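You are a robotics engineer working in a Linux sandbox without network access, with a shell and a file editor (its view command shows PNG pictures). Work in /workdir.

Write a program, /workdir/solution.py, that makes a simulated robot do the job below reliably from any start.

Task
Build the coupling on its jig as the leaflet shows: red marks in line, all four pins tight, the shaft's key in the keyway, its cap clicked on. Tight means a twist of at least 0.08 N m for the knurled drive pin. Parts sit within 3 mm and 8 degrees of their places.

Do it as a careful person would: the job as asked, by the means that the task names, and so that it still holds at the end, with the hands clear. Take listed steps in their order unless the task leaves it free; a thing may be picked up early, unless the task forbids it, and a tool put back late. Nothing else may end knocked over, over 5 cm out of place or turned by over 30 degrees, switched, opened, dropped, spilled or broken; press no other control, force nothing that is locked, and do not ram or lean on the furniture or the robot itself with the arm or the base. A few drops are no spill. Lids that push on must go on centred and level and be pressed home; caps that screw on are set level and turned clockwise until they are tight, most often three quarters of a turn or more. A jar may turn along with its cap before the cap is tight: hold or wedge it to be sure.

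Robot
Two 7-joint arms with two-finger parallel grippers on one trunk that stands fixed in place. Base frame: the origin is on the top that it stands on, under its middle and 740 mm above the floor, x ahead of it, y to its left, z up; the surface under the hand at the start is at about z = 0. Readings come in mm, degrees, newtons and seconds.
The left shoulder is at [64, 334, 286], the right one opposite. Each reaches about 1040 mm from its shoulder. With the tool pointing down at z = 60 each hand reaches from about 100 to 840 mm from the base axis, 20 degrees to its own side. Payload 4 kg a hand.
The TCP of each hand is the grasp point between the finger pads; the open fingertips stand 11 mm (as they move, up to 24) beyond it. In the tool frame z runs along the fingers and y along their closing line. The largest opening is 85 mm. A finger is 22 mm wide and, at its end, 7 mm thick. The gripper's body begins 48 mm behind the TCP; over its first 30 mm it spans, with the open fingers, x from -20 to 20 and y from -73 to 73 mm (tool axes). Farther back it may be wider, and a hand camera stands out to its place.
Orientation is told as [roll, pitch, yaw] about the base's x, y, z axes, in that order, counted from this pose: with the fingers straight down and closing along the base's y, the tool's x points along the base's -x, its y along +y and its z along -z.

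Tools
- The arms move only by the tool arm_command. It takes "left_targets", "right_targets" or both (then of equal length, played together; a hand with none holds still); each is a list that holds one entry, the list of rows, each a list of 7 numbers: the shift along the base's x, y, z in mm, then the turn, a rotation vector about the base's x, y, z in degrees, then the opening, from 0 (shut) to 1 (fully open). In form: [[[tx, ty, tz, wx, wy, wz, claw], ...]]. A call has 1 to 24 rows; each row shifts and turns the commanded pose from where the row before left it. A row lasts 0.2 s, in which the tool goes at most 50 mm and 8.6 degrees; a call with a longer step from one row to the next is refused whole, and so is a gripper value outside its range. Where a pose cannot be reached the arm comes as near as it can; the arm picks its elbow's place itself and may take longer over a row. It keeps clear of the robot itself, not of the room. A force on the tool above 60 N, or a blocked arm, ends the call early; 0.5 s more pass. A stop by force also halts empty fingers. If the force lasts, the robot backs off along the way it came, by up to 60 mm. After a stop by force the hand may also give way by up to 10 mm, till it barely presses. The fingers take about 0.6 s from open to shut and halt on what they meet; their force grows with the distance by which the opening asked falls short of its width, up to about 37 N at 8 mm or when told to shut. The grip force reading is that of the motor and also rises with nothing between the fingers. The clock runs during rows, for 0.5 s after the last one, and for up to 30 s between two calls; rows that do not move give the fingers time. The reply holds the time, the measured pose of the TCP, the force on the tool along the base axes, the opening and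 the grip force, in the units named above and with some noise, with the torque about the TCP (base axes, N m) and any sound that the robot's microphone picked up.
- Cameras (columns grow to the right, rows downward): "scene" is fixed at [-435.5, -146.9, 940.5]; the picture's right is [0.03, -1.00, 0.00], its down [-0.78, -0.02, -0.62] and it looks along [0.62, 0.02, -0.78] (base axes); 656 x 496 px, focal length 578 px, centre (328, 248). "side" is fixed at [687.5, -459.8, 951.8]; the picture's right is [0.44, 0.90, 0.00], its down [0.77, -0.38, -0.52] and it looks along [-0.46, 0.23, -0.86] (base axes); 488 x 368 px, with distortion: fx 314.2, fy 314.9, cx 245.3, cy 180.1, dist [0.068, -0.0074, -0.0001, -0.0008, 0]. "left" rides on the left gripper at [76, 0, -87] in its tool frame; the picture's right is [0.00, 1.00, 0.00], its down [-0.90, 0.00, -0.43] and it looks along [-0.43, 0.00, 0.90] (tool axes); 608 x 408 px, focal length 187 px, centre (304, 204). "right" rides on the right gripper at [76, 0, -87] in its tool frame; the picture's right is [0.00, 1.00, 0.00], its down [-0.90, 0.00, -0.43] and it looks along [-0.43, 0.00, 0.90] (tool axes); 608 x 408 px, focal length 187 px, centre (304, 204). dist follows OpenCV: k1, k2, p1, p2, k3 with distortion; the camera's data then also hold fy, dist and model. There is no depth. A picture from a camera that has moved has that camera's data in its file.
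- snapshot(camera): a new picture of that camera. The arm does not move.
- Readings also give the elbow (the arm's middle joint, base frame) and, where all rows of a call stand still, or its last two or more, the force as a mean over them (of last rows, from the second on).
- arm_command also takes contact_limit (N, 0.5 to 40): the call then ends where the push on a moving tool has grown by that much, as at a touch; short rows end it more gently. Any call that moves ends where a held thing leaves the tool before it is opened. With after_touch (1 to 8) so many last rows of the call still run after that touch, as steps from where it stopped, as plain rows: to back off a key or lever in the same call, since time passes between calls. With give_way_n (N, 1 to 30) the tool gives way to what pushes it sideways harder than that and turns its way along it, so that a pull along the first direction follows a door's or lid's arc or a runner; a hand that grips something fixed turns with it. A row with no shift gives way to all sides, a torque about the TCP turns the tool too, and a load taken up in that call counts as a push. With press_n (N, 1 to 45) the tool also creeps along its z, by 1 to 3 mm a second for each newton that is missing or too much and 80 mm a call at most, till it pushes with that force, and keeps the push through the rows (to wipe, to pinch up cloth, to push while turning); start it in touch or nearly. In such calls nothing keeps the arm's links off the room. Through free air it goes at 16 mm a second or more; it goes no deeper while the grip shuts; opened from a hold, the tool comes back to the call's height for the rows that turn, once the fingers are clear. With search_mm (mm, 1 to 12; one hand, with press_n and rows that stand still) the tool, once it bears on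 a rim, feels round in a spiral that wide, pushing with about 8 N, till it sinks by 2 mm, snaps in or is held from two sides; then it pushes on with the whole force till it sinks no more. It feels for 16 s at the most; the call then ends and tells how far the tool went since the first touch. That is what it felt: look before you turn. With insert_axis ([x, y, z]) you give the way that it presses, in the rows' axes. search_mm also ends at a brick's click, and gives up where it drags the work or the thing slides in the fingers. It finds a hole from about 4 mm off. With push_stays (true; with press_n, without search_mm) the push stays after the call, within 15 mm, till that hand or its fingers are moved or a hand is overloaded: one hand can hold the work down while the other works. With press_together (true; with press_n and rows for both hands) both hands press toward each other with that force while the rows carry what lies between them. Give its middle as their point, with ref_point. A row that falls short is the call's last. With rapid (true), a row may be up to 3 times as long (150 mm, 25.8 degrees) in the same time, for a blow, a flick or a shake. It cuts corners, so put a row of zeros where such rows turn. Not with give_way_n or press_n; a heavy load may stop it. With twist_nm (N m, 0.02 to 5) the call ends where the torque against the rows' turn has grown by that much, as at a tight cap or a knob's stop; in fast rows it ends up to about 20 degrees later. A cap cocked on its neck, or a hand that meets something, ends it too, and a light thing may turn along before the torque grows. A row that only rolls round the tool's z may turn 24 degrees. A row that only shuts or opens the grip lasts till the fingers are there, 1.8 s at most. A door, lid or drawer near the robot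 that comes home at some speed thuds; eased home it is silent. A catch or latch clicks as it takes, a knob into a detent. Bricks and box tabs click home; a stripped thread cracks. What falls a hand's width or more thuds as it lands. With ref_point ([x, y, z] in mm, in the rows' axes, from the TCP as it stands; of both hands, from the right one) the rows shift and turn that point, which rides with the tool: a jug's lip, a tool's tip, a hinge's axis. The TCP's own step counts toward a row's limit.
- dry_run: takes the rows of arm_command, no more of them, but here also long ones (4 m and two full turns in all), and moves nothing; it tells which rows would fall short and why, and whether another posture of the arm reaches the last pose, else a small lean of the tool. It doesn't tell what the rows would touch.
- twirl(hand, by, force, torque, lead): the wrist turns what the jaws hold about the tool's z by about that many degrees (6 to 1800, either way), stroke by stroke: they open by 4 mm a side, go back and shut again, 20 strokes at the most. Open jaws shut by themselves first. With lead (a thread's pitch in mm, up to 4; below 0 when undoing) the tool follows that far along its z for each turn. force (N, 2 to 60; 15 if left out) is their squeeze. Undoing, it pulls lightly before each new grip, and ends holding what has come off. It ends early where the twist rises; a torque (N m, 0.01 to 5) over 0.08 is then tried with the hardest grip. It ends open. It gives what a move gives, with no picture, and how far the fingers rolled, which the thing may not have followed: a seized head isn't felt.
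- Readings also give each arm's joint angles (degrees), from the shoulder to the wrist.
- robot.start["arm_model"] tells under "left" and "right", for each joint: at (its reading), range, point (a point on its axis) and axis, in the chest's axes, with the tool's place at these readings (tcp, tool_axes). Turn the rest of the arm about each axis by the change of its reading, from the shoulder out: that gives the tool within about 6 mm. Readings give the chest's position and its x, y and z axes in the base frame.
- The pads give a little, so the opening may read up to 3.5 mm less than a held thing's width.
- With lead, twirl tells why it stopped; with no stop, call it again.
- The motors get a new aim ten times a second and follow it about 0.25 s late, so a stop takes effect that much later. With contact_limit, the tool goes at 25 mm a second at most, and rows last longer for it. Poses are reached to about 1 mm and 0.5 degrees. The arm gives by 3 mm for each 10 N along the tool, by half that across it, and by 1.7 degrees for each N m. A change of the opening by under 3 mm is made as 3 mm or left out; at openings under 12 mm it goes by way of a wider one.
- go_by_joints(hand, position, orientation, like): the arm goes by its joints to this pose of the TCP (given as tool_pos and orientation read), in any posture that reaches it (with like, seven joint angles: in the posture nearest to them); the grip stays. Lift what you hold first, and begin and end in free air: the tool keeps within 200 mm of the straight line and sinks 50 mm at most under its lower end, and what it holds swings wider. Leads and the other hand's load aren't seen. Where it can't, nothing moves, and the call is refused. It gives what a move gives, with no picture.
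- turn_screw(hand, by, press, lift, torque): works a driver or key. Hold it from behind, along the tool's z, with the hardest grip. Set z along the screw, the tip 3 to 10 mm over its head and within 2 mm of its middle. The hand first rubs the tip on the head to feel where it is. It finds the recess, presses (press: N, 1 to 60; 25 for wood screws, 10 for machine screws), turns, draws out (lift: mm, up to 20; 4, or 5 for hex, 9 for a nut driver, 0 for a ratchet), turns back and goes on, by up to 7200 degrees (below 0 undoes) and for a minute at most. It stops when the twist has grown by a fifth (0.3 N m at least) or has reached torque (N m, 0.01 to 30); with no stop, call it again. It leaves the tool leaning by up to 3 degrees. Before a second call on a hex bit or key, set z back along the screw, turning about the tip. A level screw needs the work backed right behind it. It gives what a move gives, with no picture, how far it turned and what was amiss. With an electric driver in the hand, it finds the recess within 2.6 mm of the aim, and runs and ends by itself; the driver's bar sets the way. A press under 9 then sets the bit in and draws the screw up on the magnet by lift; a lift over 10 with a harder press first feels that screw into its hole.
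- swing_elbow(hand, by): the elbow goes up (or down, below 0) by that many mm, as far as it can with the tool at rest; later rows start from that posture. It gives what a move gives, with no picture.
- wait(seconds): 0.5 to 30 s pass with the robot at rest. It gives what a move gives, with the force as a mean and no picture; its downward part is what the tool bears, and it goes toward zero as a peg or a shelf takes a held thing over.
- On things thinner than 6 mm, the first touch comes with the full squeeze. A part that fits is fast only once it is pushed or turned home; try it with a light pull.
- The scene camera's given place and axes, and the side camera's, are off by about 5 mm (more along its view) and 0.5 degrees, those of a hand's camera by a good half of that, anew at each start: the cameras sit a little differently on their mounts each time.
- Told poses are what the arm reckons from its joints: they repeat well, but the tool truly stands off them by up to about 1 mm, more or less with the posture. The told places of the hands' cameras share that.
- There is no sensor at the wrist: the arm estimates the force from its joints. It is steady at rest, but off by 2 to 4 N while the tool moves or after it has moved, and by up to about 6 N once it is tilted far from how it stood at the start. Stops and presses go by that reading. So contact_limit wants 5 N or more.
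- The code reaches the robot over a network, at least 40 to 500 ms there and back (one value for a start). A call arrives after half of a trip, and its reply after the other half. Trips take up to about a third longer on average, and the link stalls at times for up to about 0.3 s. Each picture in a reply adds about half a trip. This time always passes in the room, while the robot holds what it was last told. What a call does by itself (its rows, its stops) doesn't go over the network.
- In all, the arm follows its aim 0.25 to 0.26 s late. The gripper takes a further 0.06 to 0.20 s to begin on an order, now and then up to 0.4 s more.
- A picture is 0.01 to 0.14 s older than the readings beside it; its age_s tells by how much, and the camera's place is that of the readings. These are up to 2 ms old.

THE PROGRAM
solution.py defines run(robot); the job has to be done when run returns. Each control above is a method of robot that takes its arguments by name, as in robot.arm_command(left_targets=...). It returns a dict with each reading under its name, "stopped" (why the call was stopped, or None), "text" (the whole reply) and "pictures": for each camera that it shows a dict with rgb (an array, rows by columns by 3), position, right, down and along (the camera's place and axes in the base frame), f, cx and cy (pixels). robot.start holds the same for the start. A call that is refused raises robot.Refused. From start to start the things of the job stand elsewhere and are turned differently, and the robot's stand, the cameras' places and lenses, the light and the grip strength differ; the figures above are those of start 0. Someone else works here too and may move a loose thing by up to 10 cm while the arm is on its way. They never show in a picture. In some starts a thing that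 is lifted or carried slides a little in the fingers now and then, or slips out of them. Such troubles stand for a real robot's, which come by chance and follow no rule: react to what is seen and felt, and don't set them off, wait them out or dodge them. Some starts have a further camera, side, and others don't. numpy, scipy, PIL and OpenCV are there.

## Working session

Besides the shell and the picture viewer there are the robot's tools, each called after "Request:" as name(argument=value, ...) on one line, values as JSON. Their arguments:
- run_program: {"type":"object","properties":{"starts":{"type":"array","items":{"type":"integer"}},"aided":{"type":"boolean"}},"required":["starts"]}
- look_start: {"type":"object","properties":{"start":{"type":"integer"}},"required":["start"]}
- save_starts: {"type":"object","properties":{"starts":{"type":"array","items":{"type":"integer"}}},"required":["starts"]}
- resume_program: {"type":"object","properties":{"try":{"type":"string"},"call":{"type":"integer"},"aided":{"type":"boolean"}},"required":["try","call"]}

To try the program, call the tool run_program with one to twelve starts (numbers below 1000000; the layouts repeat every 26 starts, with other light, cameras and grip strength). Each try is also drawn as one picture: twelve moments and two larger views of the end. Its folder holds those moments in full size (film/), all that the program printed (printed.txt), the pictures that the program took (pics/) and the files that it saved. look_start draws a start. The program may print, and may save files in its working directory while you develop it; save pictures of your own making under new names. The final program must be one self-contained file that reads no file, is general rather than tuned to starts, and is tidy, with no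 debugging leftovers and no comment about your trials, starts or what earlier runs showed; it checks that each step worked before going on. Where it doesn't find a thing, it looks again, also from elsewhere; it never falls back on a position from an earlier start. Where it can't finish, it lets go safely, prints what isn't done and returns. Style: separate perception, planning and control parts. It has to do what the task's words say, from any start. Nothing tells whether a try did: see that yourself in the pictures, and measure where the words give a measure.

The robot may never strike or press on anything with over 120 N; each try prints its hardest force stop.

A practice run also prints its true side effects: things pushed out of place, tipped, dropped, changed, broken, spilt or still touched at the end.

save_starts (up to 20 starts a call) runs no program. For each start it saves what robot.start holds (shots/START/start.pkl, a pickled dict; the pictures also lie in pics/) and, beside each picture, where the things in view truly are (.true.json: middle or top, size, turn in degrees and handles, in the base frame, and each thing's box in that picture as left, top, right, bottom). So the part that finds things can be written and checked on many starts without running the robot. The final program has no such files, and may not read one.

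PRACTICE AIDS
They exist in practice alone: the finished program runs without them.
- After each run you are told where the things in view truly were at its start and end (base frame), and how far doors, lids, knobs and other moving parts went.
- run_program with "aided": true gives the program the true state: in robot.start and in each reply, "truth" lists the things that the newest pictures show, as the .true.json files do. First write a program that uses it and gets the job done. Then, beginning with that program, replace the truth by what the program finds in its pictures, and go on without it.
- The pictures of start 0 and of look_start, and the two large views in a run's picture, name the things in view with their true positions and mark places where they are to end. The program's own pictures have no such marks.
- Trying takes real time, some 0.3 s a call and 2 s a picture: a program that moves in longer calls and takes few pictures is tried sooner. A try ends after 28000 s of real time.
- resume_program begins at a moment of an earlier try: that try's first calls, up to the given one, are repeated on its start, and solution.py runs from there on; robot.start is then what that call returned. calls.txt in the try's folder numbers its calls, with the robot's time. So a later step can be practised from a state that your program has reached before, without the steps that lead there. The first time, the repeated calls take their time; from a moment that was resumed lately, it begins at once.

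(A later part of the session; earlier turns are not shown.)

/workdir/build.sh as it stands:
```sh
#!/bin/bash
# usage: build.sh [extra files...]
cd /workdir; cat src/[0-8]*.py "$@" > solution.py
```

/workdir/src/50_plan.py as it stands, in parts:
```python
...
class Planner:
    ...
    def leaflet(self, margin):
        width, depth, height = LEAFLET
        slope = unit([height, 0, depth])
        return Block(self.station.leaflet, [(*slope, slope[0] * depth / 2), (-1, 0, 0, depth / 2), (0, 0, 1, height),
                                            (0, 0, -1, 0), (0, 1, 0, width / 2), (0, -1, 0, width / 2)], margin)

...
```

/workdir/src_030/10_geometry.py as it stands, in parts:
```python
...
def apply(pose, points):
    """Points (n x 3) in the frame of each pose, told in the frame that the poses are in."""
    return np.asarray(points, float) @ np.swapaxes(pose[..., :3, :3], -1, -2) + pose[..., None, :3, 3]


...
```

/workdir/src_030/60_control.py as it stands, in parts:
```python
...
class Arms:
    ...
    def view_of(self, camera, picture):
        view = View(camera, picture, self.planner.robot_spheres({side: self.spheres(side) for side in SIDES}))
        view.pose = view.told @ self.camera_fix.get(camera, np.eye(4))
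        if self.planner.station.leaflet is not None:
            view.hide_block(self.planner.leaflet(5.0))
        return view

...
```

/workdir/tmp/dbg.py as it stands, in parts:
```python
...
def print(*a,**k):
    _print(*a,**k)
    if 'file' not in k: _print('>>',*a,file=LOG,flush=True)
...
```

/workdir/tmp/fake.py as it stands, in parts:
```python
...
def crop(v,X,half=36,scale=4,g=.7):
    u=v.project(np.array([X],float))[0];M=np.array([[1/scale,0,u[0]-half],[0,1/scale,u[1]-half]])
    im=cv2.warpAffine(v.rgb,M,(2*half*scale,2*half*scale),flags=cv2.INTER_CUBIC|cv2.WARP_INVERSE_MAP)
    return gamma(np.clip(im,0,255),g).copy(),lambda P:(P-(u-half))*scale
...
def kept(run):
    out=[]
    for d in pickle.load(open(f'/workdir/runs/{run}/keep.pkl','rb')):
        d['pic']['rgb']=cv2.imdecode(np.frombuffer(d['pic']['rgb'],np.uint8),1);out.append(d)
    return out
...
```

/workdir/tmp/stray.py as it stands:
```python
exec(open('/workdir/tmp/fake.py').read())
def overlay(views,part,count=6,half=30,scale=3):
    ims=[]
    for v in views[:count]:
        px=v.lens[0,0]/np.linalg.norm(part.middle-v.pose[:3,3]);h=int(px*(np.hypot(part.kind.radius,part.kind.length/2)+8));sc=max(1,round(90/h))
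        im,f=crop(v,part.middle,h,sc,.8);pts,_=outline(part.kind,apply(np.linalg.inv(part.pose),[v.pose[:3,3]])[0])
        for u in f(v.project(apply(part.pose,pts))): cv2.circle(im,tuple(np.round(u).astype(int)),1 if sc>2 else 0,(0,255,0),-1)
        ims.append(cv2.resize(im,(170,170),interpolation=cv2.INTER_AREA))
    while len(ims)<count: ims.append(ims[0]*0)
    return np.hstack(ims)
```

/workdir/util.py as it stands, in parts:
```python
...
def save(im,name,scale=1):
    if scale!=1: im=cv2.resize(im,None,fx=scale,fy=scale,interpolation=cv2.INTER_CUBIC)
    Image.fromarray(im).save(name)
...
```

Request:
run_program(starts=[52,54,58,63,66,73], aided=false)

```text
start 52: the program ran to its end; ended at 2351 s after 650 calls; force stops 0; side effects: none; picture: runs/031_start52/film.png
truly, at the start (base frame, mm): buffer bush middle [101.0, -235.0, 12.0], turned 129.0 degrees; buffer bush middle [178.0, -277.0, 12.0], turned 96.0 degrees; buffer bush middle [496.0, -204.0, 12.0], turned 83.0 degrees; buffer bush middle [475.0, -379.0, 12.0], turned -118.0 degrees; centring spigot middle [11.0, -179.0, 17.0], turned 35.0 degrees; bronze spacer middle [243.0, -33.0, 5.0], turned -54.0 degrees; coupling flange middle [-4.0, 194.0, 15.0], turned 73.0 degrees; keyed shaft middle [180.0, -47.0, 38.0], turned 50.0 degrees; shaft cap middle [184.0, 48.0, 9.0], turned 22.0 degrees; knurled drive pin middle [438.0, -160.0, 9.0], turned 92.0 degrees; knurled drive pin middle [190.0, -140.0, 15.0], turned 111.0 degrees; knurled drive pin middle [529.0, -483.0, 9.0], turned 51.0 degrees; knurled drive pin middle [360.0, -299.0, 9.0], turned 156.0 degrees; leaflet middle [531.0, -36.0, 133.0], turned -43.0 degrees
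truly, at the end (base frame, mm): buffer bush middle [217.0, -191.0, 58.0], turned 150.0 degrees; buffer bush middle [261.0, -235.0, 58.0], turned 90.0 degrees; buffer bush middle [305.0, -191.0, 58.0], turned 150.0 degrees; buffer bush middle [262.0, -147.0, 58.0], turned -60.0 degrees; bronze spacer middle [261.0, -191.0, 67.0], turned 6.0 degrees; coupling flange middle [262.0, -191.0, 87.0], turned -45.0 degrees; keyed shaft middle [260.0, -192.0, 118.0], turned -47.0 degrees; shaft cap middle [261.0, -191.0, 150.0], turned 20.0 degrees; knurled drive pin middle [306.0, -192.0, 80.0], turned 17.0 degrees; knurled drive pin middle [218.0, -191.0, 80.0], turned 86.0 degrees; knurled drive pin middle [261.0, -235.0, 80.0], turned -60.0 degrees; knurled drive pin middle [262.0, -147.0, 80.0], turned 62.0 degrees; buffer box middle [219.0, 417.0, 26.0], turned -37.0 degrees
put in bush 3: the hand did not get hold of the bush
The coupling is built.

start 54: the program ran to its end; ended at 2845 s after 809 calls; force stops 0; side effects: none; picture: runs/031_start54/film.png
truly, at the start (base frame, mm): buffer bush middle [41.0, 84.0, 12.0], turned -23.0 degrees; buffer bush middle [304.0, 47.0, 12.0], turned -106.0 degrees; buffer bush middle [284.0, -148.0, 12.0], turned -119.0 degrees; buffer bush middle [182.0, -194.0, 12.0], turned -3.0 degrees; centring spigot middle [86.0, 246.0, 17.0], turned -10.0 degrees; bronze spacer middle [209.0, 269.0, 5.0], turned -172.0 degrees; coupling flange middle [205.0, 440.0, 15.0], turned 144.0 degrees; keyed shaft middle [290.0, 245.0, 38.0], turned -13.0 degrees; shaft cap middle [304.0, 303.0, 9.0], turned 126.0 degrees; knurled drive pin middle [237.0, -126.0, 9.0], turned 149.0 degrees; knurled drive pin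 middle [117.0, 147.0, 9.0], turned 160.0 degrees; knurled drive pin middle [287.0, -208.0, 9.0], turned -57.0 degrees; knurled drive pin middle [217.0, -36.0, 9.0], turned 144.0 degrees; leaflet middle [492.0, 24.0, 133.0], turned -77.0 degrees; buffer box middle [600.0, 590.0, 26.0], turned -82.0 degrees
truly, at the end (base frame, mm): buffer bush middle [169.0, 161.0, 58.0], turned -135.0 degrees; buffer bush middle [169.0, 99.0, 58.0], turned -47.0 degrees; buffer bush middle [232.0, 99.0, 58.0], turned -105.0 degrees; buffer bush middle [231.0, 161.0, 58.0], turned -45.0 degrees; centring spigot middle [200.0, 130.0, 63.0], turned 22.0 degrees; coupling flange middle [200.0, 130.0, 87.0], turned -90.0 degrees; keyed shaft middle [199.0, 130.0, 118.0], turned -89.0 degrees; shaft cap middle [200.0, 130.0, 150.0], turned 121.0 degrees; knurled drive pin middle [231.0, 161.0, 80.0], turned 86.0 degrees; knurled drive pin middle [169.0, 161.0, 80.0], turned 154.0 degrees; knurled drive pin middle [232.0, 99.0, 80.0], turned -63.0 degrees; knurled drive pin middle [169.0, 99.0, 80.0], turned -91.0 degrees
put in bush 2: the right arm was stopped on its way: stopped (right hand): the held thing left the tool; the commanded pose is now the measured one
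The bush was found again.
put in bush 4: the bush slipped in the fingers
The bush was found again.
The coupling is built.

start 58: the program ran to its end; ended at 2218 s after 647 calls; force stops 0; side effects: none; picture: runs/031_start58/film.png
truly, at the start (base frame, mm): buffer bush middle [264.0, -84.0, 12.0], turned 68.0 degrees; buffer bush middle [154.0, -100.0, 12.0], turned 38.0 degrees; buffer bush middle [130.0, -49.0, 12.0], turned -20.0 degrees; buffer bush middle [313.0, 85.0, 12.0], turned -10.0 degrees; centring spigot middle [143.0, 381.0, 17.0], turned -75.0 degrees; bronze spacer middle [334.0, 172.0, 5.0], turned 170.0 degrees; coupling flange middle [279.0, 659.0, 15.0], turned 94.0 degrees; keyed shaft middle [322.0, 389.0, 38.0], turned -133.0 degrees; shaft cap middle [300.0, 543.0, 9.0], turned 103.0 degrees; knurled drive pin middle [271.0, 74.0, 9.0], turned -158.0 degrees; knurled drive pin middle [-6.0, 105.0, 9.0], turned -166.0 degrees; knurled drive pin middle [139.0, 199.0, 9.0], turned -46.0 degrees; knurled drive pin middle [120.0, 110.0, 9.0], turned -70.0 degrees; leaflet middle [503.0, 169.0, 133.0], turned -90.0 degrees; buffer box middle [650.0, 740.0, 26.0], turned -82.0 degrees
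truly, at the end (base frame, mm): buffer bush middle [281.0, 249.0, 58.0], turned -15.0 degrees; buffer bush middle [281.0, 312.0, 58.0], turned -16.0 degrees; buffer bush middle [219.0, 311.0, 58.0], turned -106.0 degrees; buffer bush middle [219.0, 249.0, 58.0], turned 33.0 degrees; centring spigot middle [250.0, 280.0, 63.0], turned -60.0 degrees; bronze spacer middle [250.0, 280.0, 67.0], turned -114.0 degrees; coupling flange middle [250.0, 280.0, 87.0], turned -89.0 degrees; keyed shaft middle [248.0, 280.0, 118.0], turned -87.0 degrees; shaft cap middle [250.0, 280.0, 150.0], turned 1.0 degrees; knurled drive pin middle [282.0, 249.0, 80.0], turned -57.0 degrees; knurled drive pin middle [219.0, 249.0, 80.0], turned -83.0 degrees; knurled drive pin middle [281.0, 312.0, 80.0], turned -50.0 degrees; knurled drive pin middle [219.0, 311.0, 80.0], turned 58.0 degrees
The coupling is built.

start 63: the program ran to its end; ended at 2287 s after 662 calls; force stops 0; side effects: none; picture: runs/031_start63/film.png
truly, at the start (base frame, mm): buffer bush middle [239.0, 366.0, 12.0], turned 160.0 degrees; buffer bush middle [338.0, 166.0, 12.0], turned 100.0 degrees; buffer bush middle [96.0, 236.0, 12.0], turned -107.0 degrees; buffer bush middle [270.0, 46.0, 12.0], turned -168.0 degrees; centring spigot middle [294.0, 226.0, 17.0], turned 80.0 degrees; bronze spacer middle [258.0, 422.0, 5.0], turned 86.0 degrees; coupling flange middle [256.0, 588.0, 15.0], turned -139.0 degrees; keyed shaft middle [30.0, 219.0, 38.0], turned -26.0 degrees; shaft cap middle [213.0, 136.0, 9.0], turned -78.0 degrees; knurled drive pin middle [333.0, 299.0, 9.0], turned -48.0 degrees; knurled drive pin middle [256.0, -155.0, 9.0], turned 40.0 degrees; knurled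 drive pin middle [49.0, 159.0, 9.0], turned -138.0 degrees; knurled drive pin middle [295.0, 112.0, 9.0], turned 41.0 degrees; leaflet middle [493.0, 179.0, 133.0], turned -84.0 degrees
truly, at the end (base frame, mm): buffer bush middle [231.0, 262.0, 58.0], turned -135.0 degrees; buffer bush middle [169.0, 199.0, 58.0], turned 135.0 degrees; buffer bush middle [169.0, 261.0, 58.0], turned -135.0 degrees; buffer bush middle [231.0, 199.0, 58.0], turned -165.0 degrees; centring spigot middle [200.0, 230.0, 63.0], turned 110.0 degrees; bronze spacer middle [200.0, 230.0, 67.0], turned 25.0 degrees; coupling flange middle [200.0, 230.0, 87.0], turned -90.0 degrees; keyed shaft middle [199.0, 230.0, 118.0], turned -89.0 degrees; shaft cap middle [200.0, 230.0, 150.0], turned -90.0 degrees; knurled drive pin middle [232.0, 200.0, 80.0], turned -59.0 degrees; knurled drive pin middle [231.0, 262.0, 80.0], turned 59.0 degrees; knurled drive pin middle [169.0, 261.0, 80.0], turned -38.0 degrees; knurled drive pin middle [169.0, 199.0, 80.0], turned -106.0 degrees
The coupling is built.

start 66: the program ran to its end; ended at 2368 s after 682 calls; force stops 0; side effects: none; picture: runs/031_start66/film.png
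truly, at the start (base frame, mm): buffer bush middle [163.0, -23.0, 12.0], turned -126.0 degrees; buffer bush middle [-58.0, 129.0, 12.0], turned 112.0 degrees; buffer bush middle [42.0, 123.0, 12.0], turned -156.0 degrees; buffer bush middle [242.0, 14.0, 12.0], turned 31.0 degrees; centring spigot middle [263.0, 377.0, 17.0], turned -177.0 degrees; bronze spacer middle [295.0, 242.0, 5.0], turned 166.0 degrees; coupling flange middle [10.0, 555.0, 15.0], turned 71.0 degrees; keyed shaft middle [-65.0, 341.0, 38.0], turned -156.0 degrees; shaft cap middle [275.0, 332.0, 9.0], turned 51.0 degrees; knurled drive pin middle [6.0, 203.0, 9.0], turned 108.0 degrees; knurled drive pin middle [219.0, -69.0, 9.0], turned 53.0 degrees; knurled drive pin middle [277.0, 105.0, 9.0], turned -46.0 degrees; knurled drive pin middle [138.0, -152.0, 9.0], turned 75.0 degrees; leaflet middle [472.0, 220.0, 133.0], turned -83.0 degrees; buffer box middle [550.0, 640.0, 26.0], turned -82.0 degrees
truly, at the end (base frame, mm): buffer bush middle [119.0, 211.0, 58.0], turned -107.0 degrees; buffer bush middle [181.0, 212.0, 58.0], turned 105.0 degrees; buffer bush middle [119.0, 149.0, 58.0], turned -164.0 degrees; buffer bush middle [181.0, 149.0, 58.0], turned 75.0 degrees; centring spigot middle [150.0, 180.0, 63.0], turned -132.0 degrees; coupling flange middle [150.0, 180.0, 87.0], turned -90.0 degrees; keyed shaft middle [149.0, 180.0, 118.0], turned -90.0 degrees; shaft cap middle [150.0, 180.0, 150.0], turned 64.0 degrees; knurled drive pin middle [182.0, 150.0, 80.0], turned -76.0 degrees; knurled drive pin middle [119.0, 149.0, 80.0], turned -178.0 degrees; knurled drive pin middle [181.0, 212.0, 80.0], turned 20.0 degrees; knurled drive pin middle [119.0, 211.0, 80.0],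 turned 164.0 degrees
The coupling is built.

start 73: the program ran to its end; ended at 3342 s after 950 calls; force stops 0; side effects: none; picture: runs/031_start73/film.png
truly, at the start (base frame, mm): buffer bush middle [231.0, -121.0, 12.0], turned 102.0 degrees; buffer bush middle [366.0, -230.0, 12.0], turned 142.0 degrees; buffer bush middle [426.0, -361.0, 12.0], turned -33.0 degrees; buffer bush middle [477.0, -477.0, 12.0], turned 73.0 degrees; centring spigot middle [19.0, -194.0, 17.0], turned 137.0 degrees; bronze spacer middle [141.0, -426.0, 5.0], turned 175.0 degrees; coupling flange middle [71.0, 153.0, 15.0], turned -118.0 degrees; keyed shaft middle [209.0, -78.0, 38.0], turned -137.0 degrees; shaft cap middle [-29.0, -174.0, 9.0], turned 174.0 degrees; knurled drive pin middle [226.0, -506.0, 9.0], turned -119.0 degrees; knurled drive pin middle [262.0, -376.0, 9.0], turned -41.0 degrees; knurled drive pin middle [556.0, -487.0, 9.0], turned -146.0 degrees; knurled drive pin middle [330.0, -541.0, 9.0], turned 119.0 degrees; leaflet middle [532.0, -85.0, 133.0], turned -36.0 degrees
truly, at the end (base frame, mm): buffer bush middle [306.0, -261.0, 58.0], turned 30.0 degrees; buffer bush middle [262.0, -305.0, 58.0], turned 121.0 degrees; buffer bush middle [262.0, -217.0, 58.0], turned 0.0 degrees; buffer bush middle [218.0, -261.0, 58.0], turned 60.0 degrees; bronze spacer middle [262.0, -262.0, 67.0], turned 68.0 degrees; coupling flange middle [262.0, -261.0, 87.0], turned -45.0 degrees; keyed shaft middle [281.0, 26.0, 9.0], turned -164.0 degrees; shaft cap middle [-29.0, -174.0, 9.0], turned 174.0 degrees; knurled drive pin middle [262.0, -217.0, 80.0], turned 83.0 degrees; knurled drive pin middle [218.0, -261.0, 80.0],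 turned 139.0 degrees; knurled drive pin middle [262.0, -305.0, 80.0], turned -56.0 degrees; knurled drive pin middle [306.0, -261.0, 80.0], turned 14.0 degrees; buffer box middle [219.0, 346.0, 26.0], turned -37.0 degrees
put on the flange, red marks in line: the right arm was stopped on its way: stopped (right hand): the held thing left the tool; the commanded pose is now the measured one
The flange was found again.
put in the shaft, key in the keyway: the left arm was stopped on its way: stopped (left hand): the held thing left the tool; the commanded pose is now the measured one
The shaft was found again.
put in the shaft, key in the keyway: the right arm was stopped on its way: stopped (right hand): the held thing left the tool; the commanded pose is now the measured one
The shaft was found again.
put in the shaft, key in the keyway: the right arm was stopped on its way: stopped (right hand): the held thing left the tool; the commanded pose is now the measured one
The shaft was found again.
put in the shaft, key in the keyway: the hand did not get hold of the shaft
The shaft was found again.
put in the shaft, key in the keyway: no way to bring a shaft to its place
The shaft was found again.
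put in the shaft, key in the keyway: no way to bring a shaft to its place
Not done: put in the shaft, key in the keyway; click on the cap
```

```bash
cd /workdir; grep -h "seat " runs/031_*/log.txt | awk '{print $2,$3,$4}' | sort | awk '{k=$1" "$3; if(!(k in mn))mn[k]=$2; mx[k]=$2; n[k]++} END{for(k in n)print k,n[k],mn[k],mx[k]}'; sed -n '/STEP put in the shaft/,$p' runs/031_start73/log.txt | grep -v "look_from\|refine" | cut -c1-200 | awk '/go_by/{g++; if(!/stopped/ && !hold) next} /TRANSFER/{hold=1} /^>>/{hold=0} {print}' | head -150
```

```text
shaft True 5 0.51 0.59
shaft False 1 0.25 0.25
cap True 5 0.73 0.81
spacer True 6 0.65 0.74
bush True 24 0.52 0.73
spigot True 6 0.42 0.64
pin True 24 0.44 0.68
flange True 6 0.66 0.70
STEP put in the shaft, key in the keyway after call 642
   644 look left confirm
   646 look left confirm
   648 look left confirm
   650 look left confirm
TRANSFER shaft [209.8 -78.8  38. ] left  0 0 20.0 40.0 1.1 [ 69.7  28.7   0.  103.4   0.   47.8 152. ] [71.1 48.8  0.  52.3  0.  78.8 56.3]
   651 2351.1 set_opening arm_c l  [187.0, -56.3, 134.4] [-0.1, -1.5, -1.9] 40.4 
   652 2353.3 <genexpr> go_by l  [209.8, -79.4, 134.5] [0.8, -1.0, -1.2] 40.4 
   653 look left confirm
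   654 2355.8 move arm_c l  [209.6, -78.9, 104.2] [-0.4, -1.2, -0.6] 40.4 
   655 2358.4 move arm_c l {'contact_limit': 7.0} [209.3, -78.6, 74.6] [-0.1, -2.1, -1.6] 40.4 
   656 2360.2 set_opening arm_c l  [209.3, -78.8, 74.8] [0.0, -2.5, -1.2] 20.0 
   657 2372.3 move arm_c l  [209.9, -78.5, 94.0] [0.5, -0.3, -2.7] 20.0 
   658 2375.4 <genexpr> go_by l  [209.1, -72.6, 89.7] [1.6, -2.8, -2.6] 20.0 
   659 2378.2 <genexpr> go_by l  [249.9, -75.5, 87.4] [0.6, -1.6, -3.5] 20.0 
   660 2380.4 <genexpr> go_by l  [321.1, -150.6, 161.9] [0.8, -0.8, -1.7] 0.0 ['stopped (left hand): the held thing left the tool; the commanded pose is now the measured ']
   661 2381.8 carry_out wait r {'seconds': 0.5} [-240.7, -542.3, 447.1] [-0.2, -1.2, 1.3] 26.4 
   662 2383.3 set_opening arm_c l  [321.1, -150.6, 161.8] [0.9, -0.9, -1.6] 10.0 
   663 2385.2 move arm_c l  [327.9, -159.9, 210.1] [0.5, -0.2, -1.3] 10.0 
>> put in the shaft, key in the keyway: the left arm was stopped on its way: stopped (left hand): the held thing left the tool; the commanded pose is now the measured one
     seat shaft 0.25 False no truth
     spots [array([278.7, -79. ,   0. ]), array([  80.7, -160. ,    0. ]), array([ 248.7, -184. ,    0. ])]
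     stray shaft at [278.7 -79.   26. ] [681, 683, 685, 687] sure 0.45 [276.3 -68.   10.7] no truth 3s
>> The shaft was found again.
TRANSFER shaft [276.4 -68.   10. ] right stage 22 -68 20.0 40.0 3.4 [ 20.2  23.8   0.  138.6 -58.9  25.6 136.1] [ 17.7  56.3   0.  115.9 -60.2  71.8  -7.4]
   688 2477.0 set_opening arm_c r  [-240.7, -542.3, 447.1] [0.0, -1.0, 1.7] 40.4 
   689 2480.9 <genexpr> go_by l  [190.4, 268.3, 448.6] [1.1, -3.5, -3.0] 10.0 
   690 2483.9 <genexpr> go_by r  [44.8, -725.5, 339.4] [-1.0, -1.3, 2.4] 40.4 
   691 2486.8 <genexpr> go_by r  [356.9, -605.8, 248.8] [-1.1, -1.3, 2.0] 40.4 
   692 2489.6 <genexpr> go_by r  [444.0, -316.9, 163.7] [-0.1, -0.9, 3.2] 40.4 
   693 2492.4 <genexpr> go_by r  [286.8, -123.6, 84.2] [0.5, -0.7, 2.2] 40.4 
   694 look right confirm
   695 2494.9 move arm_c r  [284.2, -113.0, 56.3] [0.1, -0.4, 3.0] 40.4 
   696 2496.4 move arm_c r  [283.7, -111.9, 56.5] [-0.1, -0.7, 2.4] 40.4 
   697 2499.0 move arm_c r {'contact_limit': 7.0} [282.4, -101.7, 28.8] [-0.2, -0.3, 4.3] 40.4 
   698 2500.7 set_opening arm_c r  [282.8, -102.1, 29.9] [0.2, -1.0, 9.1] 20.0 
   699 2505.7 move arm_c r  [282.0, -101.2, 48.4] [0.8, -1.1, 1.5] 19.6 
   700 2508.6 <genexpr> go_by r  [245.9, -71.1, 41.9] [-0.4, -0.1, 0.5] 19.6 
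   701 2514.2 <genexpr> go_by r  [221.7, -30.1, 82.9] [0.3, 0.0, 0.1] 19.6 
   702 2515.8 <genexpr> go_by r  [223.7, -27.4, 84.4] [-0.7, 0.3, 2.1] 0.0 ['stopped (right hand): the held thing left the tool; the commanded pose is now the measured']
   703 2517.2 carry_out wait r {'seconds': 0.5} [223.5, -27.6, 84.3] [-0.4, 0.3, 2.2] 0.0 
   704 2518.8 set_opening arm_c r  [223.5, -27.6, 84.3] [-0.3, 0.3, 2.1] 10.0 
   705 2520.7 move arm_c r  [250.6, -60.7, 111.1] [0.5, 0.9, 1.8] 10.0 
>> put in the shaft, key in the keyway: the right arm was stopped on its way: stopped (right hand): the held thing left the tool; the commanded pose is now the measured one
     spots [array([187.7,   5.1,   0. ]), array([238.7, 254.1,   0. ]), array([ 187.7, -258.9,    0. ])]
     stray shaft at [187.7   5.1  26. ] [720, 723, 726, 728] sure 0.38 [180.4   4.4  10.3] no truth 4s
>> The shaft was found again.
TRANSFER shaft [180.4   4.4  10. ] right stage -18 -18 20.0 40.0 3.7 [ 58.2  32.9   0.  112.7 -19.   47.6 -36.6] [ 78.1  42.8   0.  100.2  18.4  49.9  37.9]
   729 2611.4 set_opening arm_c r  [-240.8, -542.5, 447.7] [-0.8, -0.2, 0.3] 40.0 
   730 2615.7 <genexpr> go_by l  [190.1, 268.3, 447.8] [0.1, -2.9, -1.7] 10.0 
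   731 2619.2 <genexpr> go_by r  [57.6, -729.6, 350.7] [0.1, -1.1, 2.4] 40.0 
   732 2622.6 <genexpr> go_by r  [387.5, -571.5, 254.2] [0.7, -0.9, 2.5] 40.0 
   733 2625.9 <genexpr> go_by r  [432.7, -214.2, 164.0] [0.2, -0.7, 1.6] 40.0 
   734 2629.2 <genexpr> go_by r  [178.1, 3.8, 85.7] [1.1, -1.0, 2.1] 40.0 
   735 look right confirm
   736 2631.6 move arm_c r  [168.8, 3.2, 57.1] [0.6, -0.3, 2.1] 40.0 
   737 2634.2 move arm_c r {'contact_limit': 7.0} [159.5, 1.7, 28.5] [1.2, 0.6, 2.6] 40.0 
   738 2636.0 set_opening arm_c r  [159.6, 1.9, 28.8] [0.9, 0.6, 3.3] 22.0 
   739 2638.3 move arm_c r  [159.8, 1.8, 48.9] [0.2, -0.6, 0.0] 22.0 
   740 2643.0 <genexpr> go_by r  [217.6, 61.8, 48.8] [0.1, -1.1, -0.7] 22.0 
   741 2644.8 move arm_c r {'contact_limit': 7.0} [217.6, 60.8, 40.4] [-0.2, -1.4, 0.4] 22.0 
   742 2647.5 move arm_c r {'contact_limit': 6.0} [218.0, 61.6, 28.5] [-0.5, -0.6, 0.5] 22.0 
   743 2649.1 set_opening arm_c r  [217.7, 61.8, 27.5] [-0.5, -0.8, 0.6] 31.6 
   744 2651.0 move arm_c r  [208.1, 73.9, 76.0] [-0.2, -1.2, 1.2] 31.6 
TRANSFER shaft [204.2  77.5  10. ] right stage 35 -55 20.0 40.0 2.2 [ 35.6  36.9   0.  120.9 -58.9  42.  145.8] [ 23.6  44.9   0.  130.6 -80.5  55.6  -5.4]
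   745 2655.0 set_opening arm_c r  [208.2, 73.8, 75.8] [-0.2, -1.2, 1.2] 40.4 
   746 2661.5 <genexpr> go_by r  [248.4, 24.3, 77.6] [-0.6, 0.4, 2.5] 40.4 
   747 look right confirm
   748 2664.0 move arm_c r  [237.3, 36.6, 52.9] [0.2, 0.4, 1.4] 40.4 
   749 2665.5 move arm_c r  [237.7, 37.7, 52.9] [-0.1, 0.1, 1.6] 40.4 
   750 2668.1 move arm_c r {'contact_limit': 7.0} [226.0, 50.3, 27.9] [0.9, -0.3, 2.7] 40.4 
   751 2669.6 move arm_c r  [226.2, 50.7, 28.3] [0.9, -0.2, 3.1] 40.4 
   752 2671.3 set_opening arm_c r  [226.5, 50.8, 28.4] [1.4, 0.4, 3.1] 22.4 
   753 2676.2 move arm_c r  [226.8, 50.0, 48.7] [0.5, 0.1, 0.8] 22.4 
   754 2678.8 <genexpr> go_by r  [166.3, 1.0, 47.3] [1.0, -0.7, 0.1] 22.4 
   755 2684.6 <genexpr> go_by r  [206.2, 16.0, 84.4] [0.0, 0.0, 0.0] 22.4 
   756 2687.7 <genexpr> go_by r  [227.7, 18.8, 93.2] [0.0, 0.3, -0.2] 22.4 
   757 2689.4 move arm_c r {'contact_limit': 7.0} [228.0, 19.3, 84.2] [1.1, 0.6, 0.3] 22.4 
   758 2691.9 move arm_c r {'contact_limit': 6.0} [226.9, 19.2, 73.3] [0.3, -0.2, 2.6] 22.4 
   759 2693.6 set_opening arm_c r  [226.9, 19.0, 72.4] [1.1, -0.5, 2.4] 31.6 
   760 2695.5 move arm_c r  [247.3, -16.2, 101.3] [-1.8, 0.4, 1.9] 31.6 
   761 2701.1 <genexpr> go_by r  [234.3, 6.8, 134.6] [-0.8, -0.5, 2.4] 31.6 
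   762 look right confirm
   763 2705.6 <genexpr> go_by r  [249.1, 34.8, 135.0] [0.3, -0.7, 1.3] 31.6 
   764 look right confirm
   765 2708.3 <genexpr> go_by r  [211.8, 25.9, 139.0] [-0.3, -0.2, 3.0] 31.6 
   766 2710.6 <genexpr> go_by r  [238.5, 58.8, 134.2] [-0.7, -0.9, 2.0] 31.6 
   767 look right confirm
TRANSFER shaft [216.9  35.7  38. ] left stage -45 45 20.0 40.0 10.3 [79.4 53.2  0.  76.9 14.9 92.8 16.2] [  88.4   62.7   22.6   74.1   -1.9   87.3 -153.1]
   768 2726.6 set_opening arm_c l  [190.3, 268.0, 447.6] [0.3, -3.2, -2.0] 40.0 
   769 2729.0 <genexpr> go_by r  [238.5, 58.3, 209.7] [-0.3, -1.0, 1.2] 31.6 
   770 2732.4 <genexpr> go_by r  [475.4, -235.9, 271.4] [1.8, 0.2, 2.1] 31.6 
   771 2735.8 <genexpr> go_by r  [379.4, -595.4, 332.4] [0.6, -0.4, 2.0] 31.6 
   772 2739.1 <genexpr> go_by r  [44.6, -725.9, 391.8] [1.4, -0.8, 1.8] 31.6 
   773 2742.3 <genexpr> go_by r  [-241.0, -541.7, 448.1] [0.5, -0.9, 1.6] 31.6 
   774 2747.0 <genexpr> go_by l  [206.0, -23.3, 117.3] [0.7, -1.6, -1.3] 40.0 
   775 look left confirm
   776 2749.5 move arm_c l  [209.2, -0.4, 95.3] [0.1, -0.8, -0.9] 40.0 
   777 2751.0 move arm_c l  [210.6, -0.8, 95.6] [-0.1, -1.2, -1.5] 40.0 
   778 2753.6 move arm_c l {'contact_limit': 7.0} [213.6, 19.5, 75.0] [0.5, -1.6, -3.2] 40.0 
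   779 2755.1 move arm_c l  [213.9, 19.7, 74.5] [0.4, -1.9, -3.3] 40.0 
   780 2756.8 set_opening arm_c l  [213.8, 19.7, 74.6] [0.2, -2.1, -3.2] 20.0 
   781 2764.5 move arm_c l  [213.2, 20.2, 94.1] [0.8, -1.7, -4.5] 20.0 
   782 2767.8 <genexpr> go_by l  [213.1, 16.0, 86.5] [-0.2, -2.3, -3.7] 20.0 
   783 2773.0 <genexpr> go_by l  [213.2, -19.5, 48.9] [0.6, -1.9, -3.1] 20.0 
   784 2776.2 <genexpr> go_by l  [214.7, -29.9, 47.0] [1.1, -0.3, -3.5] 19.6 
   785 2777.9 move arm_c l {'contact_limit': 7.0} [214.8, -29.1, 38.9] [1.6, -0.5, -2.9] 19.6 
   786 2780.7 move arm_c l {'contact_limit': 6.0} [214.7, -29.8, 28.9] [0.3, 0.9, 1.1] 19.6 
   787 2783.0 set_opening arm_c l  [214.7, -29.8, 28.9] [0.2, -0.2, -1.6] 29.2 
   788 2784.9 move arm_c l  [210.7, -64.4, 62.1] [0.7, -1.5, -1.9] 29.2 
TRANSFER shaft [218.5   6.8  10. ] right stage 22 -68 20.0 40.0 5.0 [  55.9   49.2  -26.5   84.8 -157.   -73.9   -5. ] [  1.5  59.8 -22.8 115.2 -48.   56.4 -19.6]
   789 2789.6 set_opening arm_c r  [-240.8, -542.1, 447.9] [0.6, -0.9, 1.7] 40.8 
   790 2794.6 <genexpr> go_by l  [293.0, 72.9, 332.0] [0.5, -1.2, -2.8] 29.2 
   791 2799.6 <genexpr> go_by l  [190.7, 267.9, 447.9] [2.0, -1.4, -1.3] 29.2 
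   792 2808.6 <genexpr> go_by r  [161.4, -960.0, 473.1] [0.3, -1.7, 0.7] 40.4 
   793 2812.5 <genexpr> go_by r  [623.1, -848.0, 497.4] [-0.4, -3.8, 1.2] 40.8 
   794 2816.4 <genexpr> go_by r  [694.2, -456.1, 330.8] [1.0, -2.3, 0.6] 40.8 
   795 2820.2 <genexpr> go_by r  [333.8, -179.9, 284.1] [0.7, -2.7, 1.5] 40.8 
   796 2822.9 <genexpr> go_by r  [224.3, 63.1, 83.8] [0.8, -1.6, 1.5] 40.4 
   797 look right confirm
TRANSFER shaft [223.7   8.2  10. ] right stage 0 0 20.0 40.0 1.8 [ 65.   30.6   0.  112.8   0.   36.7  15. ] [ 65.9  35.2   0.  115.2   0.   29.5  18.2]
   798 2827.2 set_opening arm_c r  [224.5, 62.8, 84.3] [0.7, -1.5, 1.9] 40.4 
   799 2839.3 <genexpr> go_by r  [236.0, -271.1, 264.4] [1.0, -1.1, -0.5] 40.8 
   800 2844.3 <genexpr> go_by r  [517.5, -45.0, 386.5] [-1.1, -1.3, 1.4] 40.4 
   801 2849.3 <genexpr> go_by r  [304.0, -81.2, 295.0] [0.1, -1.1, 2.4] 40.4 
   802 2852.5 <genexpr> go_by r  [228.1, 34.9, 86.1] [0.5, -1.2, 1.6] 40.4 
   803 look right confirm
   804 2855.0 move arm_c r  [228.6, 34.4, 56.8] [-0.8, 0.0, 2.0] 40.4 
   805 2857.7 move arm_c r {'contact_limit': 7.0} [228.6, 34.5, 26.1] [-0.1, -0.8, 2.1] 40.4 
   806 2859.4 set_opening arm_c r  [228.7, 34.6, 26.2] [0.2, -0.6, 2.2] 19.6 
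   807 2861.5 move arm_c r  [228.4, 34.6, 46.6] [0.9, -1.1, -1.0] 19.6 
   808 2862.8 <genexpr> go_by r  [220.8, 34.3, 46.6] [0.6, -1.4, -0.2] 19.6 
   809 2864.5 move arm_c r {'contact_limit': 7.0} [221.7, 33.1, 38.2] [-0.1, -1.0, -0.2] 19.6 
   810 2867.2 move arm_c r {'contact_limit': 6.0} [221.5, 33.4, 26.5] [-0.7, -0.2, -0.6] 19.6 
   811 2868.8 set_opening arm_c r  [221.6, 33.5, 26.7] [-0.7, -0.2, 1.3] 28.9 
   812 2870.7 move arm_c r  [221.6, 33.2, 76.3] [0.3, -0.4, 0.7] 28.9 
TRANSFER shaft [218.5   6.8  10. ] right stage 22 -68 20.0 40.0 4.8 [  55.9   49.2  -26.5   84.8 -157.   -73.9   -5. ] [  1.5  59.8 -22.8 115.2 -48.   56.4 -19.6]
   813 2874.3 set_opening arm_c r  [221.5, 33.1, 76.0] [0.2, -0.4, 0.6] 40.0 
   814 2879.2 <genexpr> go_by r  [221.6, 32.3, 126.4] [1.2, -0.7, 1.7] 40.0 
   815 2881.8 <genexpr> go_by r  [373.3, 65.3, 452.3] [-0.3, -1.8, 2.5] 40.0 
   816 2886.5 <genexpr> go_by r  [525.9, 54.0, 494.6] [-1.3, -2.1, 2.0] 40.0 
   817 2891.3 <genexpr> go_by r  [455.9, -269.9, 274.4] [-0.1, -2.0, -0.6] 40.0 
   818 2894.1 <genexpr> go_by r  [284.9, -80.3, 159.4] [0.2, -1.4, 0.1] 40.0 
   819 2895.7 <genexpr> go_by r  [224.0, 63.3, 83.6] [0.1, -1.2, 1.4] 40.0 
   820 look right confirm
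   821 2898.2 move arm_c r  [224.0, 51.6, 57.5] [1.2, -1.8, 1.1] 40.0 
   822 2899.7 move arm_c r  [222.3, 52.3, 56.5] [1.6, -1.7, 1.4] 40.0 
   823 2902.5 move arm_c r {'contact_limit': 7.0} [222.1, 40.6, 28.4] [-0.2, -2.2, 1.6] 40.0 
   824 2904.2 set_opening arm_c r  [222.0, 40.8, 28.4] [-0.3, -1.8, 1.6] 19.6 
   825 2917.0 move arm_c r  [222.3, 41.0, 49.7] [-0.2, -1.6, 0.4] 19.6 
```

View /workdir/runs/031_start73/film.png

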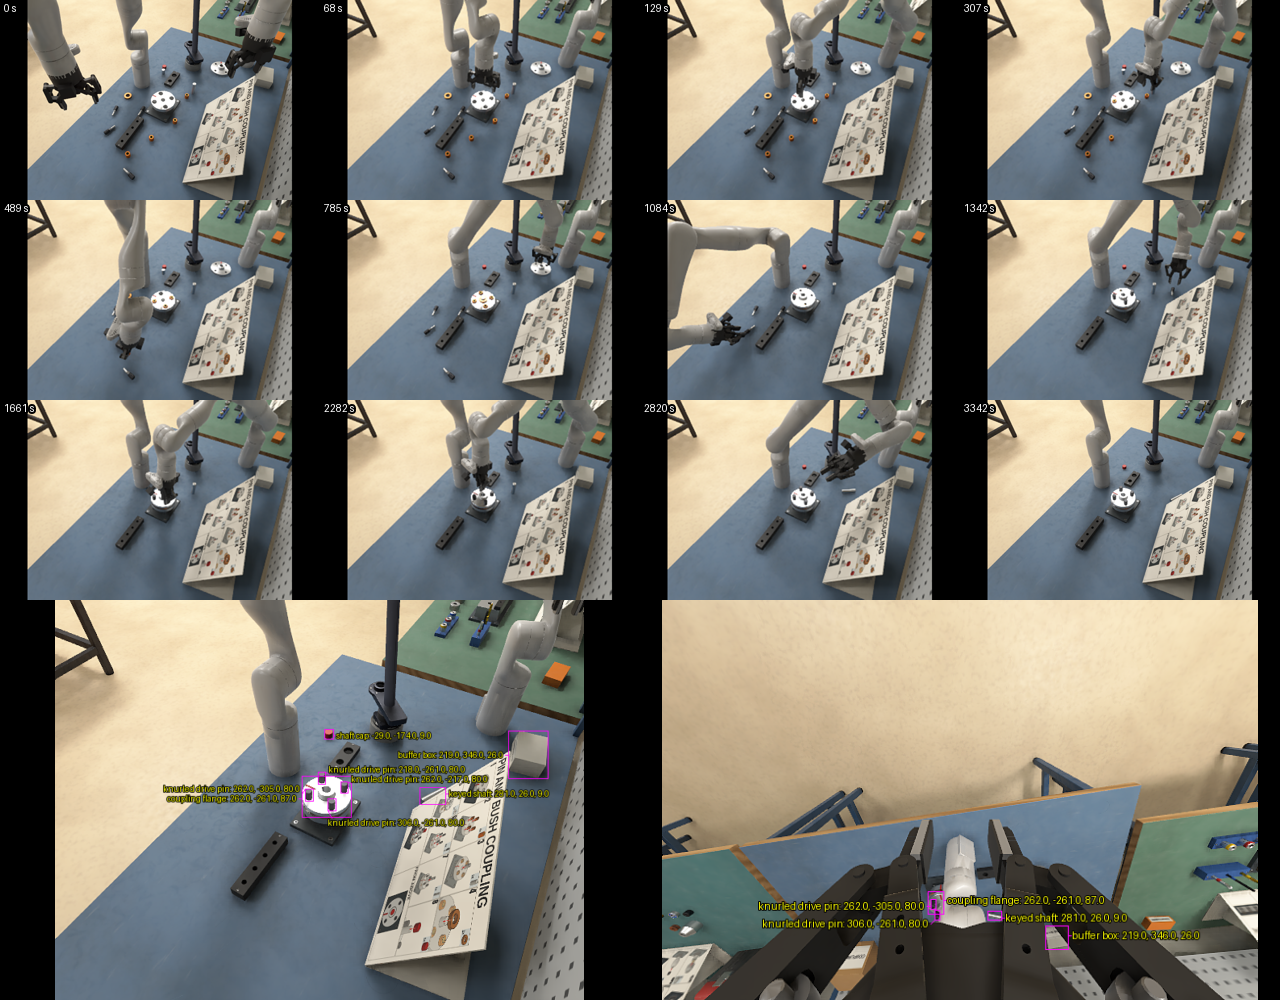

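```bash
cd /workdir && sed -n '/^   825 /,$p' runs/031_start73/log.txt | grep -v "look_from" | cut -c1-200 | awk '/go_by/{g++; if(!/stopped/ && !hold) next} /TRANSFER/{hold=1} /^>>/{hold=0} {print}' | head -80
```

```text
   825 2917.0 move arm_c r  [222.3, 41.0, 49.7] [-0.2, -1.6, 0.4] 19.6 
   827 2922.2 <genexpr> go_by r  [184.7, 115.5, 83.1] [-0.3, -0.8, 2.4] 0.0 ['stopped (right hand): the held thing left the tool; the commanded pose is now the measured']
   828 2923.7 carry_out wait r {'seconds': 0.5} [185.0, 114.0, 82.1] [-0.3, -0.8, 2.5] 0.0 
   829 2925.2 set_opening arm_c r  [185.0, 114.0, 82.0] [-0.2, -0.7, 2.6] 10.0 
   830 2927.1 move arm_c r  [180.2, 98.2, 129.5] [-1.2, -1.1, 2.4] 10.0 
>> put in the shaft, key in the keyway: the right arm was stopped on its way: stopped (right hand): the held thing left the tool; the commanded pose is now the measured one
     spots [array([209.7,  74.6,   0. ]), array([164.7, 359.6,   0. ]), array([-66.3, 359.6,   0. ])]
     stray shaft at [209.7  74.6  26. ] [845, 847, 849, 851] sure 0.47 [211.5  62.   10.2] no truth 3s
     refine shaft 0.61 no truth
>> The shaft was found again.
TRANSFER shaft [211.5  62.   10. ] left stage 45 -45 20.0 40.0 2.1 [  82.8   60.7   23.1   73.6   -6.3   91.9 -158.1] [59.2 54.5  0.  79.2 -2.4 91.3 -2.4]
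   852 3005.2 set_opening arm_c l  [210.2, 74.6, 111.5] [1.0, -1.8, -1.3] 40.4 
   853 3015.7 <genexpr> go_by l  [221.9, -16.6, 69.6] [1.9, -1.2, -1.7] 40.4 
   854 look left confirm
     refine shaft 0.63 no truth
   855 3018.2 move arm_c l  [218.3, 5.9, 48.0] [1.4, -1.2, -2.6] 40.4 
   856 3019.7 move arm_c l  [217.8, 4.7, 48.4] [1.0, -0.8, -2.6] 40.4 
   857 3022.5 move arm_c l {'contact_limit': 7.0} [215.5, 27.0, 26.4] [0.7, -2.2, -1.9] 40.4 
   858 3024.0 move arm_c l  [216.6, 25.8, 26.7] [1.5, -1.1, -1.9] 40.4 
   859 3025.7 set_opening arm_c l  [216.6, 25.8, 27.9] [1.8, -0.9, -1.2] 22.4 
   860 3028.9 move arm_c l  [215.5, 26.0, 46.8] [0.7, -1.1, -4.0] 22.4 
   861 3035.8 <genexpr> go_by l  [218.8, 13.8, 87.2] [1.1, -1.0, -4.6] 22.4 
   862 3038.8 <genexpr> go_by l  [228.3, 21.3, 94.8] [2.1, -0.8, -4.8] 22.4 
   863 3040.6 move arm_c l {'contact_limit': 7.0} [227.8, 20.4, 86.0] [0.9, -1.1, -5.1] 22.4 
   864 3043.3 move arm_c l {'contact_limit': 6.0} [227.7, 20.9, 74.9] [1.5, -2.1, -3.1] 22.4 
   865 3044.8 set_opening arm_c l  [227.8, 21.2, 73.8] [1.4, -2.2, -3.5] 31.6 
   866 3046.7 move arm_c l  [247.6, -7.9, 109.7] [1.7, -0.6, -3.4] 31.6 
   867 3049.8 <genexpr> go_by l  [234.7, 7.2, 135.0] [1.5, -2.9, -1.3] 31.6 
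   868 look left confirm
     refine shaft 0.71 no truth
   869 3053.7 <genexpr> go_by l  [250.3, 35.4, 135.0] [0.8, -0.8, -1.8] 31.6 
   870 look left confirm
     refine shaft 0.58 no truth
   871 3056.2 <genexpr> go_by l  [250.0, 35.7, 159.8] [1.5, -1.8, -2.4] 31.6 
   872 3060.1 <genexpr> go_by l  [224.3, 66.2, 134.8] [0.6, -1.6, -3.4] 31.6 
   873 look left confirm
     refine shaft 0.56 no truth
TRANSFER shaft [217.8  34.5  38. ] left stage -45 45 20.0 40.0 10.2 [78.1 53.8  0.  75.3 13.9 94.  15.3] [  88.4   62.7   22.6   74.1   -1.9   87.3 -153.1]
   874 3076.7 set_opening arm_c l  [224.6, 66.7, 134.6] [0.5, -1.7, -3.6] 40.4 
   875 3083.4 <genexpr> go_by l  [209.8, -24.8, 117.1] [-0.5, -0.3, -2.3] 40.4 
   876 look left confirm
     refine shaft 0.53 no truth
   877 3085.8 move arm_c l  [212.0, -2.7, 95.6] [-1.3, 0.3, -2.8] 40.4 
   878 3087.4 move arm_c l  [213.0, -3.7, 95.4] [-0.9, -0.2, -3.3] 40.4 
   879 3090.0 move arm_c l {'contact_limit': 7.0} [215.4, 17.4, 74.6] [-0.3, -1.7, -1.2] 40.4 
   880 3091.7 set_opening arm_c l  [215.4, 17.1, 74.7] [-0.5, -1.5, -1.2] 19.6 
   881 3098.4 move arm_c l  [215.5, 17.8, 94.5] [0.1, -2.8, -4.8] 19.6 
   882 3101.7 <genexpr> go_by l  [216.5, 5.7, 86.7] [0.4, -1.1, -5.3] 19.6 
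   883 3107.0 <genexpr> go_by l  [210.1, -28.6, 49.7] [0.9, -1.4, -4.5] 19.6 
   884 3110.1 <genexpr> go_by l  [214.9, -29.6, 47.1] [-0.6, 0.0, -2.6] 19.6 
   885 3111.8 move arm_c l {'contact_limit': 7.0} [214.9, -29.5, 38.8] [0.0, -0.5, -4.0] 19.6 
   886 3114.3 move arm_c l {'contact_limit': 6.0} [215.0, -29.6, 31.4] [0.9, -1.4, -2.2] 19.6 ['stopped in row 8 (left hand): the force on the tool changed by as much as was asked; the c']
   887 3116.2 move arm_c l {'contact_limit': 10.0} [215.0, -29.6, 31.4] [2.0, -0.4, 6.5] 19.6 
   888 3118.6 set_opening arm_c l  [214.9, -29.6, 31.4] [1.1, -1.2, -2.4] 29.2 
   889 3120.5 move arm_c l  [211.1, -64.8, 62.3] [-0.9, -1.1, -2.0] 29.2 
TRANSFER shaft [218.5   6.8  10. ] right stage 22 -68 20.0 40.0 9.0 [  55.9   49.2  -26.5   84.8 -157.   -73.9   -5. ] [  1.5  59.8 -22.8 115.2 -48.   56.4 -19.6]
   890 3125.7 set_opening arm_c r  [-240.8, -542.2, 448.0] [0.3, -1.8, 2.1] 40.0 
   891 3130.6 <genexpr> go_by l  [293.4, 72.9, 332.7] [-0.2, -2.9, -2.0] 29.2 
   892 3135.6 <genexpr> go_by l  [190.9, 267.8, 448.3] [-0.8, -2.0, -2.9] 29.2 
   893 3144.6 <genexpr> go_by r  [-49.6, -621.2, 359.8] [0.4, -2.0, 1.4] 40.0 
   894 3147.9 <genexpr> go_by r  [410.2, -766.2, 385.5] [-0.1, -2.3, 0.5] 40.0 
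   895 3151.3 <genexpr> go_by r  [686.2, -599.3, 370.1] [0.3, -2.3, 1.8] 40.0 
   896 3154.7 <genexpr> go_by r  [621.9, -298.9, 163.5] [0.5, -2.1, 2.1] 40.0 
   897 3156.9 <genexpr> go_by r  [447.6, -187.2, 111.3] [0.4, -2.6, 1.3] 40.0 
   898 3159.3 <genexpr> go_by r  [277.6, -161.1, 149.8] [1.4, -2.1, 1.0] 40.0 
   899 3162.1 <genexpr> go_by r  [223.9, 63.9, 84.6] [1.0, -1.8, 0.8] 40.0 
   900 look right confirm
     refine shaft 0.42 no truth
   901 3164.6 move arm_c r  [223.3, 51.1, 56.4] [0.6, -2.0, 2.1] 40.0 
   902 3166.1 move arm_c r  [223.5, 52.4, 56.1] [0.5, -2.1, 1.8] 40.0 
   903 3168.8 move arm_c r {'contact_limit': 7.0} [221.9, 40.8, 29.2] [-0.2, -0.7, 1.9] 40.0 
   904 3170.5 set_opening arm_c r  [221.8, 41.0, 29.4] [-0.1, -0.5, 1.9] 0.0 
   905 3172.2 set_opening arm_c r  [221.8, 41.0, 29.4] [-0.1, -0.6, 1.9] 40.0 
   906 3174.1 move arm_c r  [224.4, 63.2, 84.9] [-0.7, -1.0, 1.6] 40.0 
>> put in the shaft, key in the keyway: the hand did not get hold of the shaft
     spots [array([286. ,  11.3,   0. ]), array([217. , 266.3,   0. ]), array([ 181. , -252.7,    0. ])]
     stray shaft at [286.   11.3  26. ] [921, 924, 927, 929] sure 0.49 [282.1  26.3  10.3] no truth 4s
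     refine shaft 0.61 no truth
>> The shaft was found again.
>> put in the shaft, key in the keyway: no way to bring a shaft to its place
```

```bash
cd /workdir && ./build.sh && cat > tmp/t48.py <<'EOF'
exec(open('/workdir/tmp/stray.py').read())
K={d['n']:d for d in kept('031_start73')}
rows=[]
for ns,p in (([681,683,685,687,694],[276.3,-68,10]),([720,723,726,728,735],[180.4,4.4,10]),([845,847,849,851,854],[211.5,62,10]),([921,924,927,929,900],[282,26,10])):
    ims=[]
    for n in ns:
        v,st=view_of(K[n]);im,f=crop(v,p,48,3,.75);ims.append(cv2.resize(im,(250,250),interpolation=cv2.INTER_AREA))
    rows.append(np.hstack(ims))
Image.fromarray(np.vstack(rows).astype(np.uint8)).save('tmp/o.png')
st=view_of(K[929])[1];print(st.leaflet.round(2),apply(np.linalg.inv(st.leaflet),[[282,26,10]]))
EOF
python3 tmp/t48.py; grep -h -A14 "TRANSFER shaft.*stage" runs/0[23]*/log.txt | grep "TRANSFER shaft.*stage\|left the tool" | cut -c1-90
```

```text
[[ -0.59   0.8    0.   529.99]
 [ -0.8   -0.59   0.   -80.01]
 [  0.     0.     1.     0.  ]
 [  0.     0.     0.     1.  ]] [[  62.29 -262.41   10.  ]]
TRANSFER shaft [ 30.7 221.   38. ] right stage -12 -12 20.0 40.0 5.0 [ 84.8  43.2 -28.8  8
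TRANSFER shaft [120.4 382.3  38. ] left stage -38 -38 20.0 40.0 8.9 [-27.3  27.7   0.  130
TRANSFER shaft [ 25.3 243.   38. ] right stage -24 -24 20.0 40.0 5.0 [  84.8   31.7    0. 
TRANSFER shaft [   2.7 -211.2   38. ] left stage -12 -12 20.0 40.0 2.2 [ 89.2  45.  -27.8 
TRANSFER shaft [ 251.1 -143.2   38. ] left stage 0 0 20.0 40.0 0.4 [ 67.8  36.8   0.   88.
TRANSFER shaft [ 386.3 -117.8   10. ] right stage 45 -45 20.0 40.0 1.8 [  0.6  54.4   0.  
TRANSFER shaft [ 457.3 -322.1   10. ] right stage 35 -55 20.0 40.0 1.7 [  26.9   49.1    0
TRANSFER shaft [ 438.4 -283.1   10. ] right stage 22 -68 20.0 32.0 5.4 [  25.    40.9    0
TRANSFER shaft [  84.1 -256.3   38. ] left stage -38 -38 20.0 40.0 7.4 [ 73.7  32.3   0.  
TRANSFER shaft [ 366. -142.   10.] left stage 35 -55 20.0 40.0 2.4 [  75.6   36.5    0.   
TRANSFER shaft [312.8 -61.5  38. ] left stage -45 45 20.0 40.0 13.0 [ 77.2  64.3   0.   50
   663 2226.5 move arm_c l  [306.0, -77.6, 95.2] [-0.1, 0.8, 0.0] 0.0 ['stopped in row 4 (
TRANSFER shaft [311.2 -61.5  38. ] left stage -45 45 20.0 40.0 14.3 [88.8 48.5  0.  88.3 4
TRANSFER shaft [303.7 -63.9  10. ] right stage 22 -68 20.0 40.0 2.8 [  70.4   46.7   27.6 
TRANSFER shaft [300.1 -61.8  10. ] right stage 22 -68 20.0 40.0 2.0 [  71.7   46.5   27.7 
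TRANSFER shaft [121.4 381.   38. ] left stage -45 -45 20.0 40.0 11.2 [ -3.1  34.3   0.  12
TRANSFER shaft [120.5 381.3  38. ] left stage -38 -38 20.0 40.0 11.7 [-40.3  27.9   0.  12
TRANSFER shaft [ 25.7 243.6  38. ] right stage -24 -24 20.0 40.0 5.1 [  84.5   31.9    0. 
TRANSFER shaft [ 31. 219.  38.] right stage -12 -12 20.0 40.0 5.3 [ 81.8  40.6 -30.3  88.9
TRANSFER shaft [-63.7 338.8  38. ] left stage -38 -38 20.0 40.0 6.9 [-144.5   29.     0.  
TRANSFER shaft [276.4 -68.   10. ] right stage 22 -68 20.0 40.0 3.4 [ 20.2  23.8   0.  138
TRANSFER shaft [180.4   4.4  10. ] right stage -18 -18 20.0 40.0 3.7 [ 58.2  32.9   0.  11
TRANSFER shaft [204.2  77.5  10. ] right stage 35 -55 20.0 40.0 2.2 [ 35.6  36.9   0.  120
TRANSFER shaft [216.9  35.7  38. ] left stage -45 45 20.0 40.0 10.3 [79.4 53.2  0.  76.9 1
TRANSFER shaft [218.5   6.8  10. ] right stage 22 -68 20.0 40.0 5.0 [  55.9   49.2  -26.5 
TRANSFER shaft [223.7   8.2  10. ] right stage 0 0 20.0 40.0 1.8 [ 65.   30.6   0.  112.8 
TRANSFER shaft [218.5   6.8  10. ] right stage 22 -68 20.0 40.0 4.8 [  55.9   49.2  -26.5 
TRANSFER shaft [211.5  62.   10. ] left stage 45 -45 20.0 40.0 2.1 [  82.8   60.7   23.1  
TRANSFER shaft [217.8  34.5  38. ] left stage -45 45 20.0 40.0 10.2 [78.1 53.8  0.  75.3 1
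TRANSFER shaft [218.5   6.8  10. ] right stage 22 -68 20.0 40.0 9.0 [  55.9   49.2  -26.5 
```

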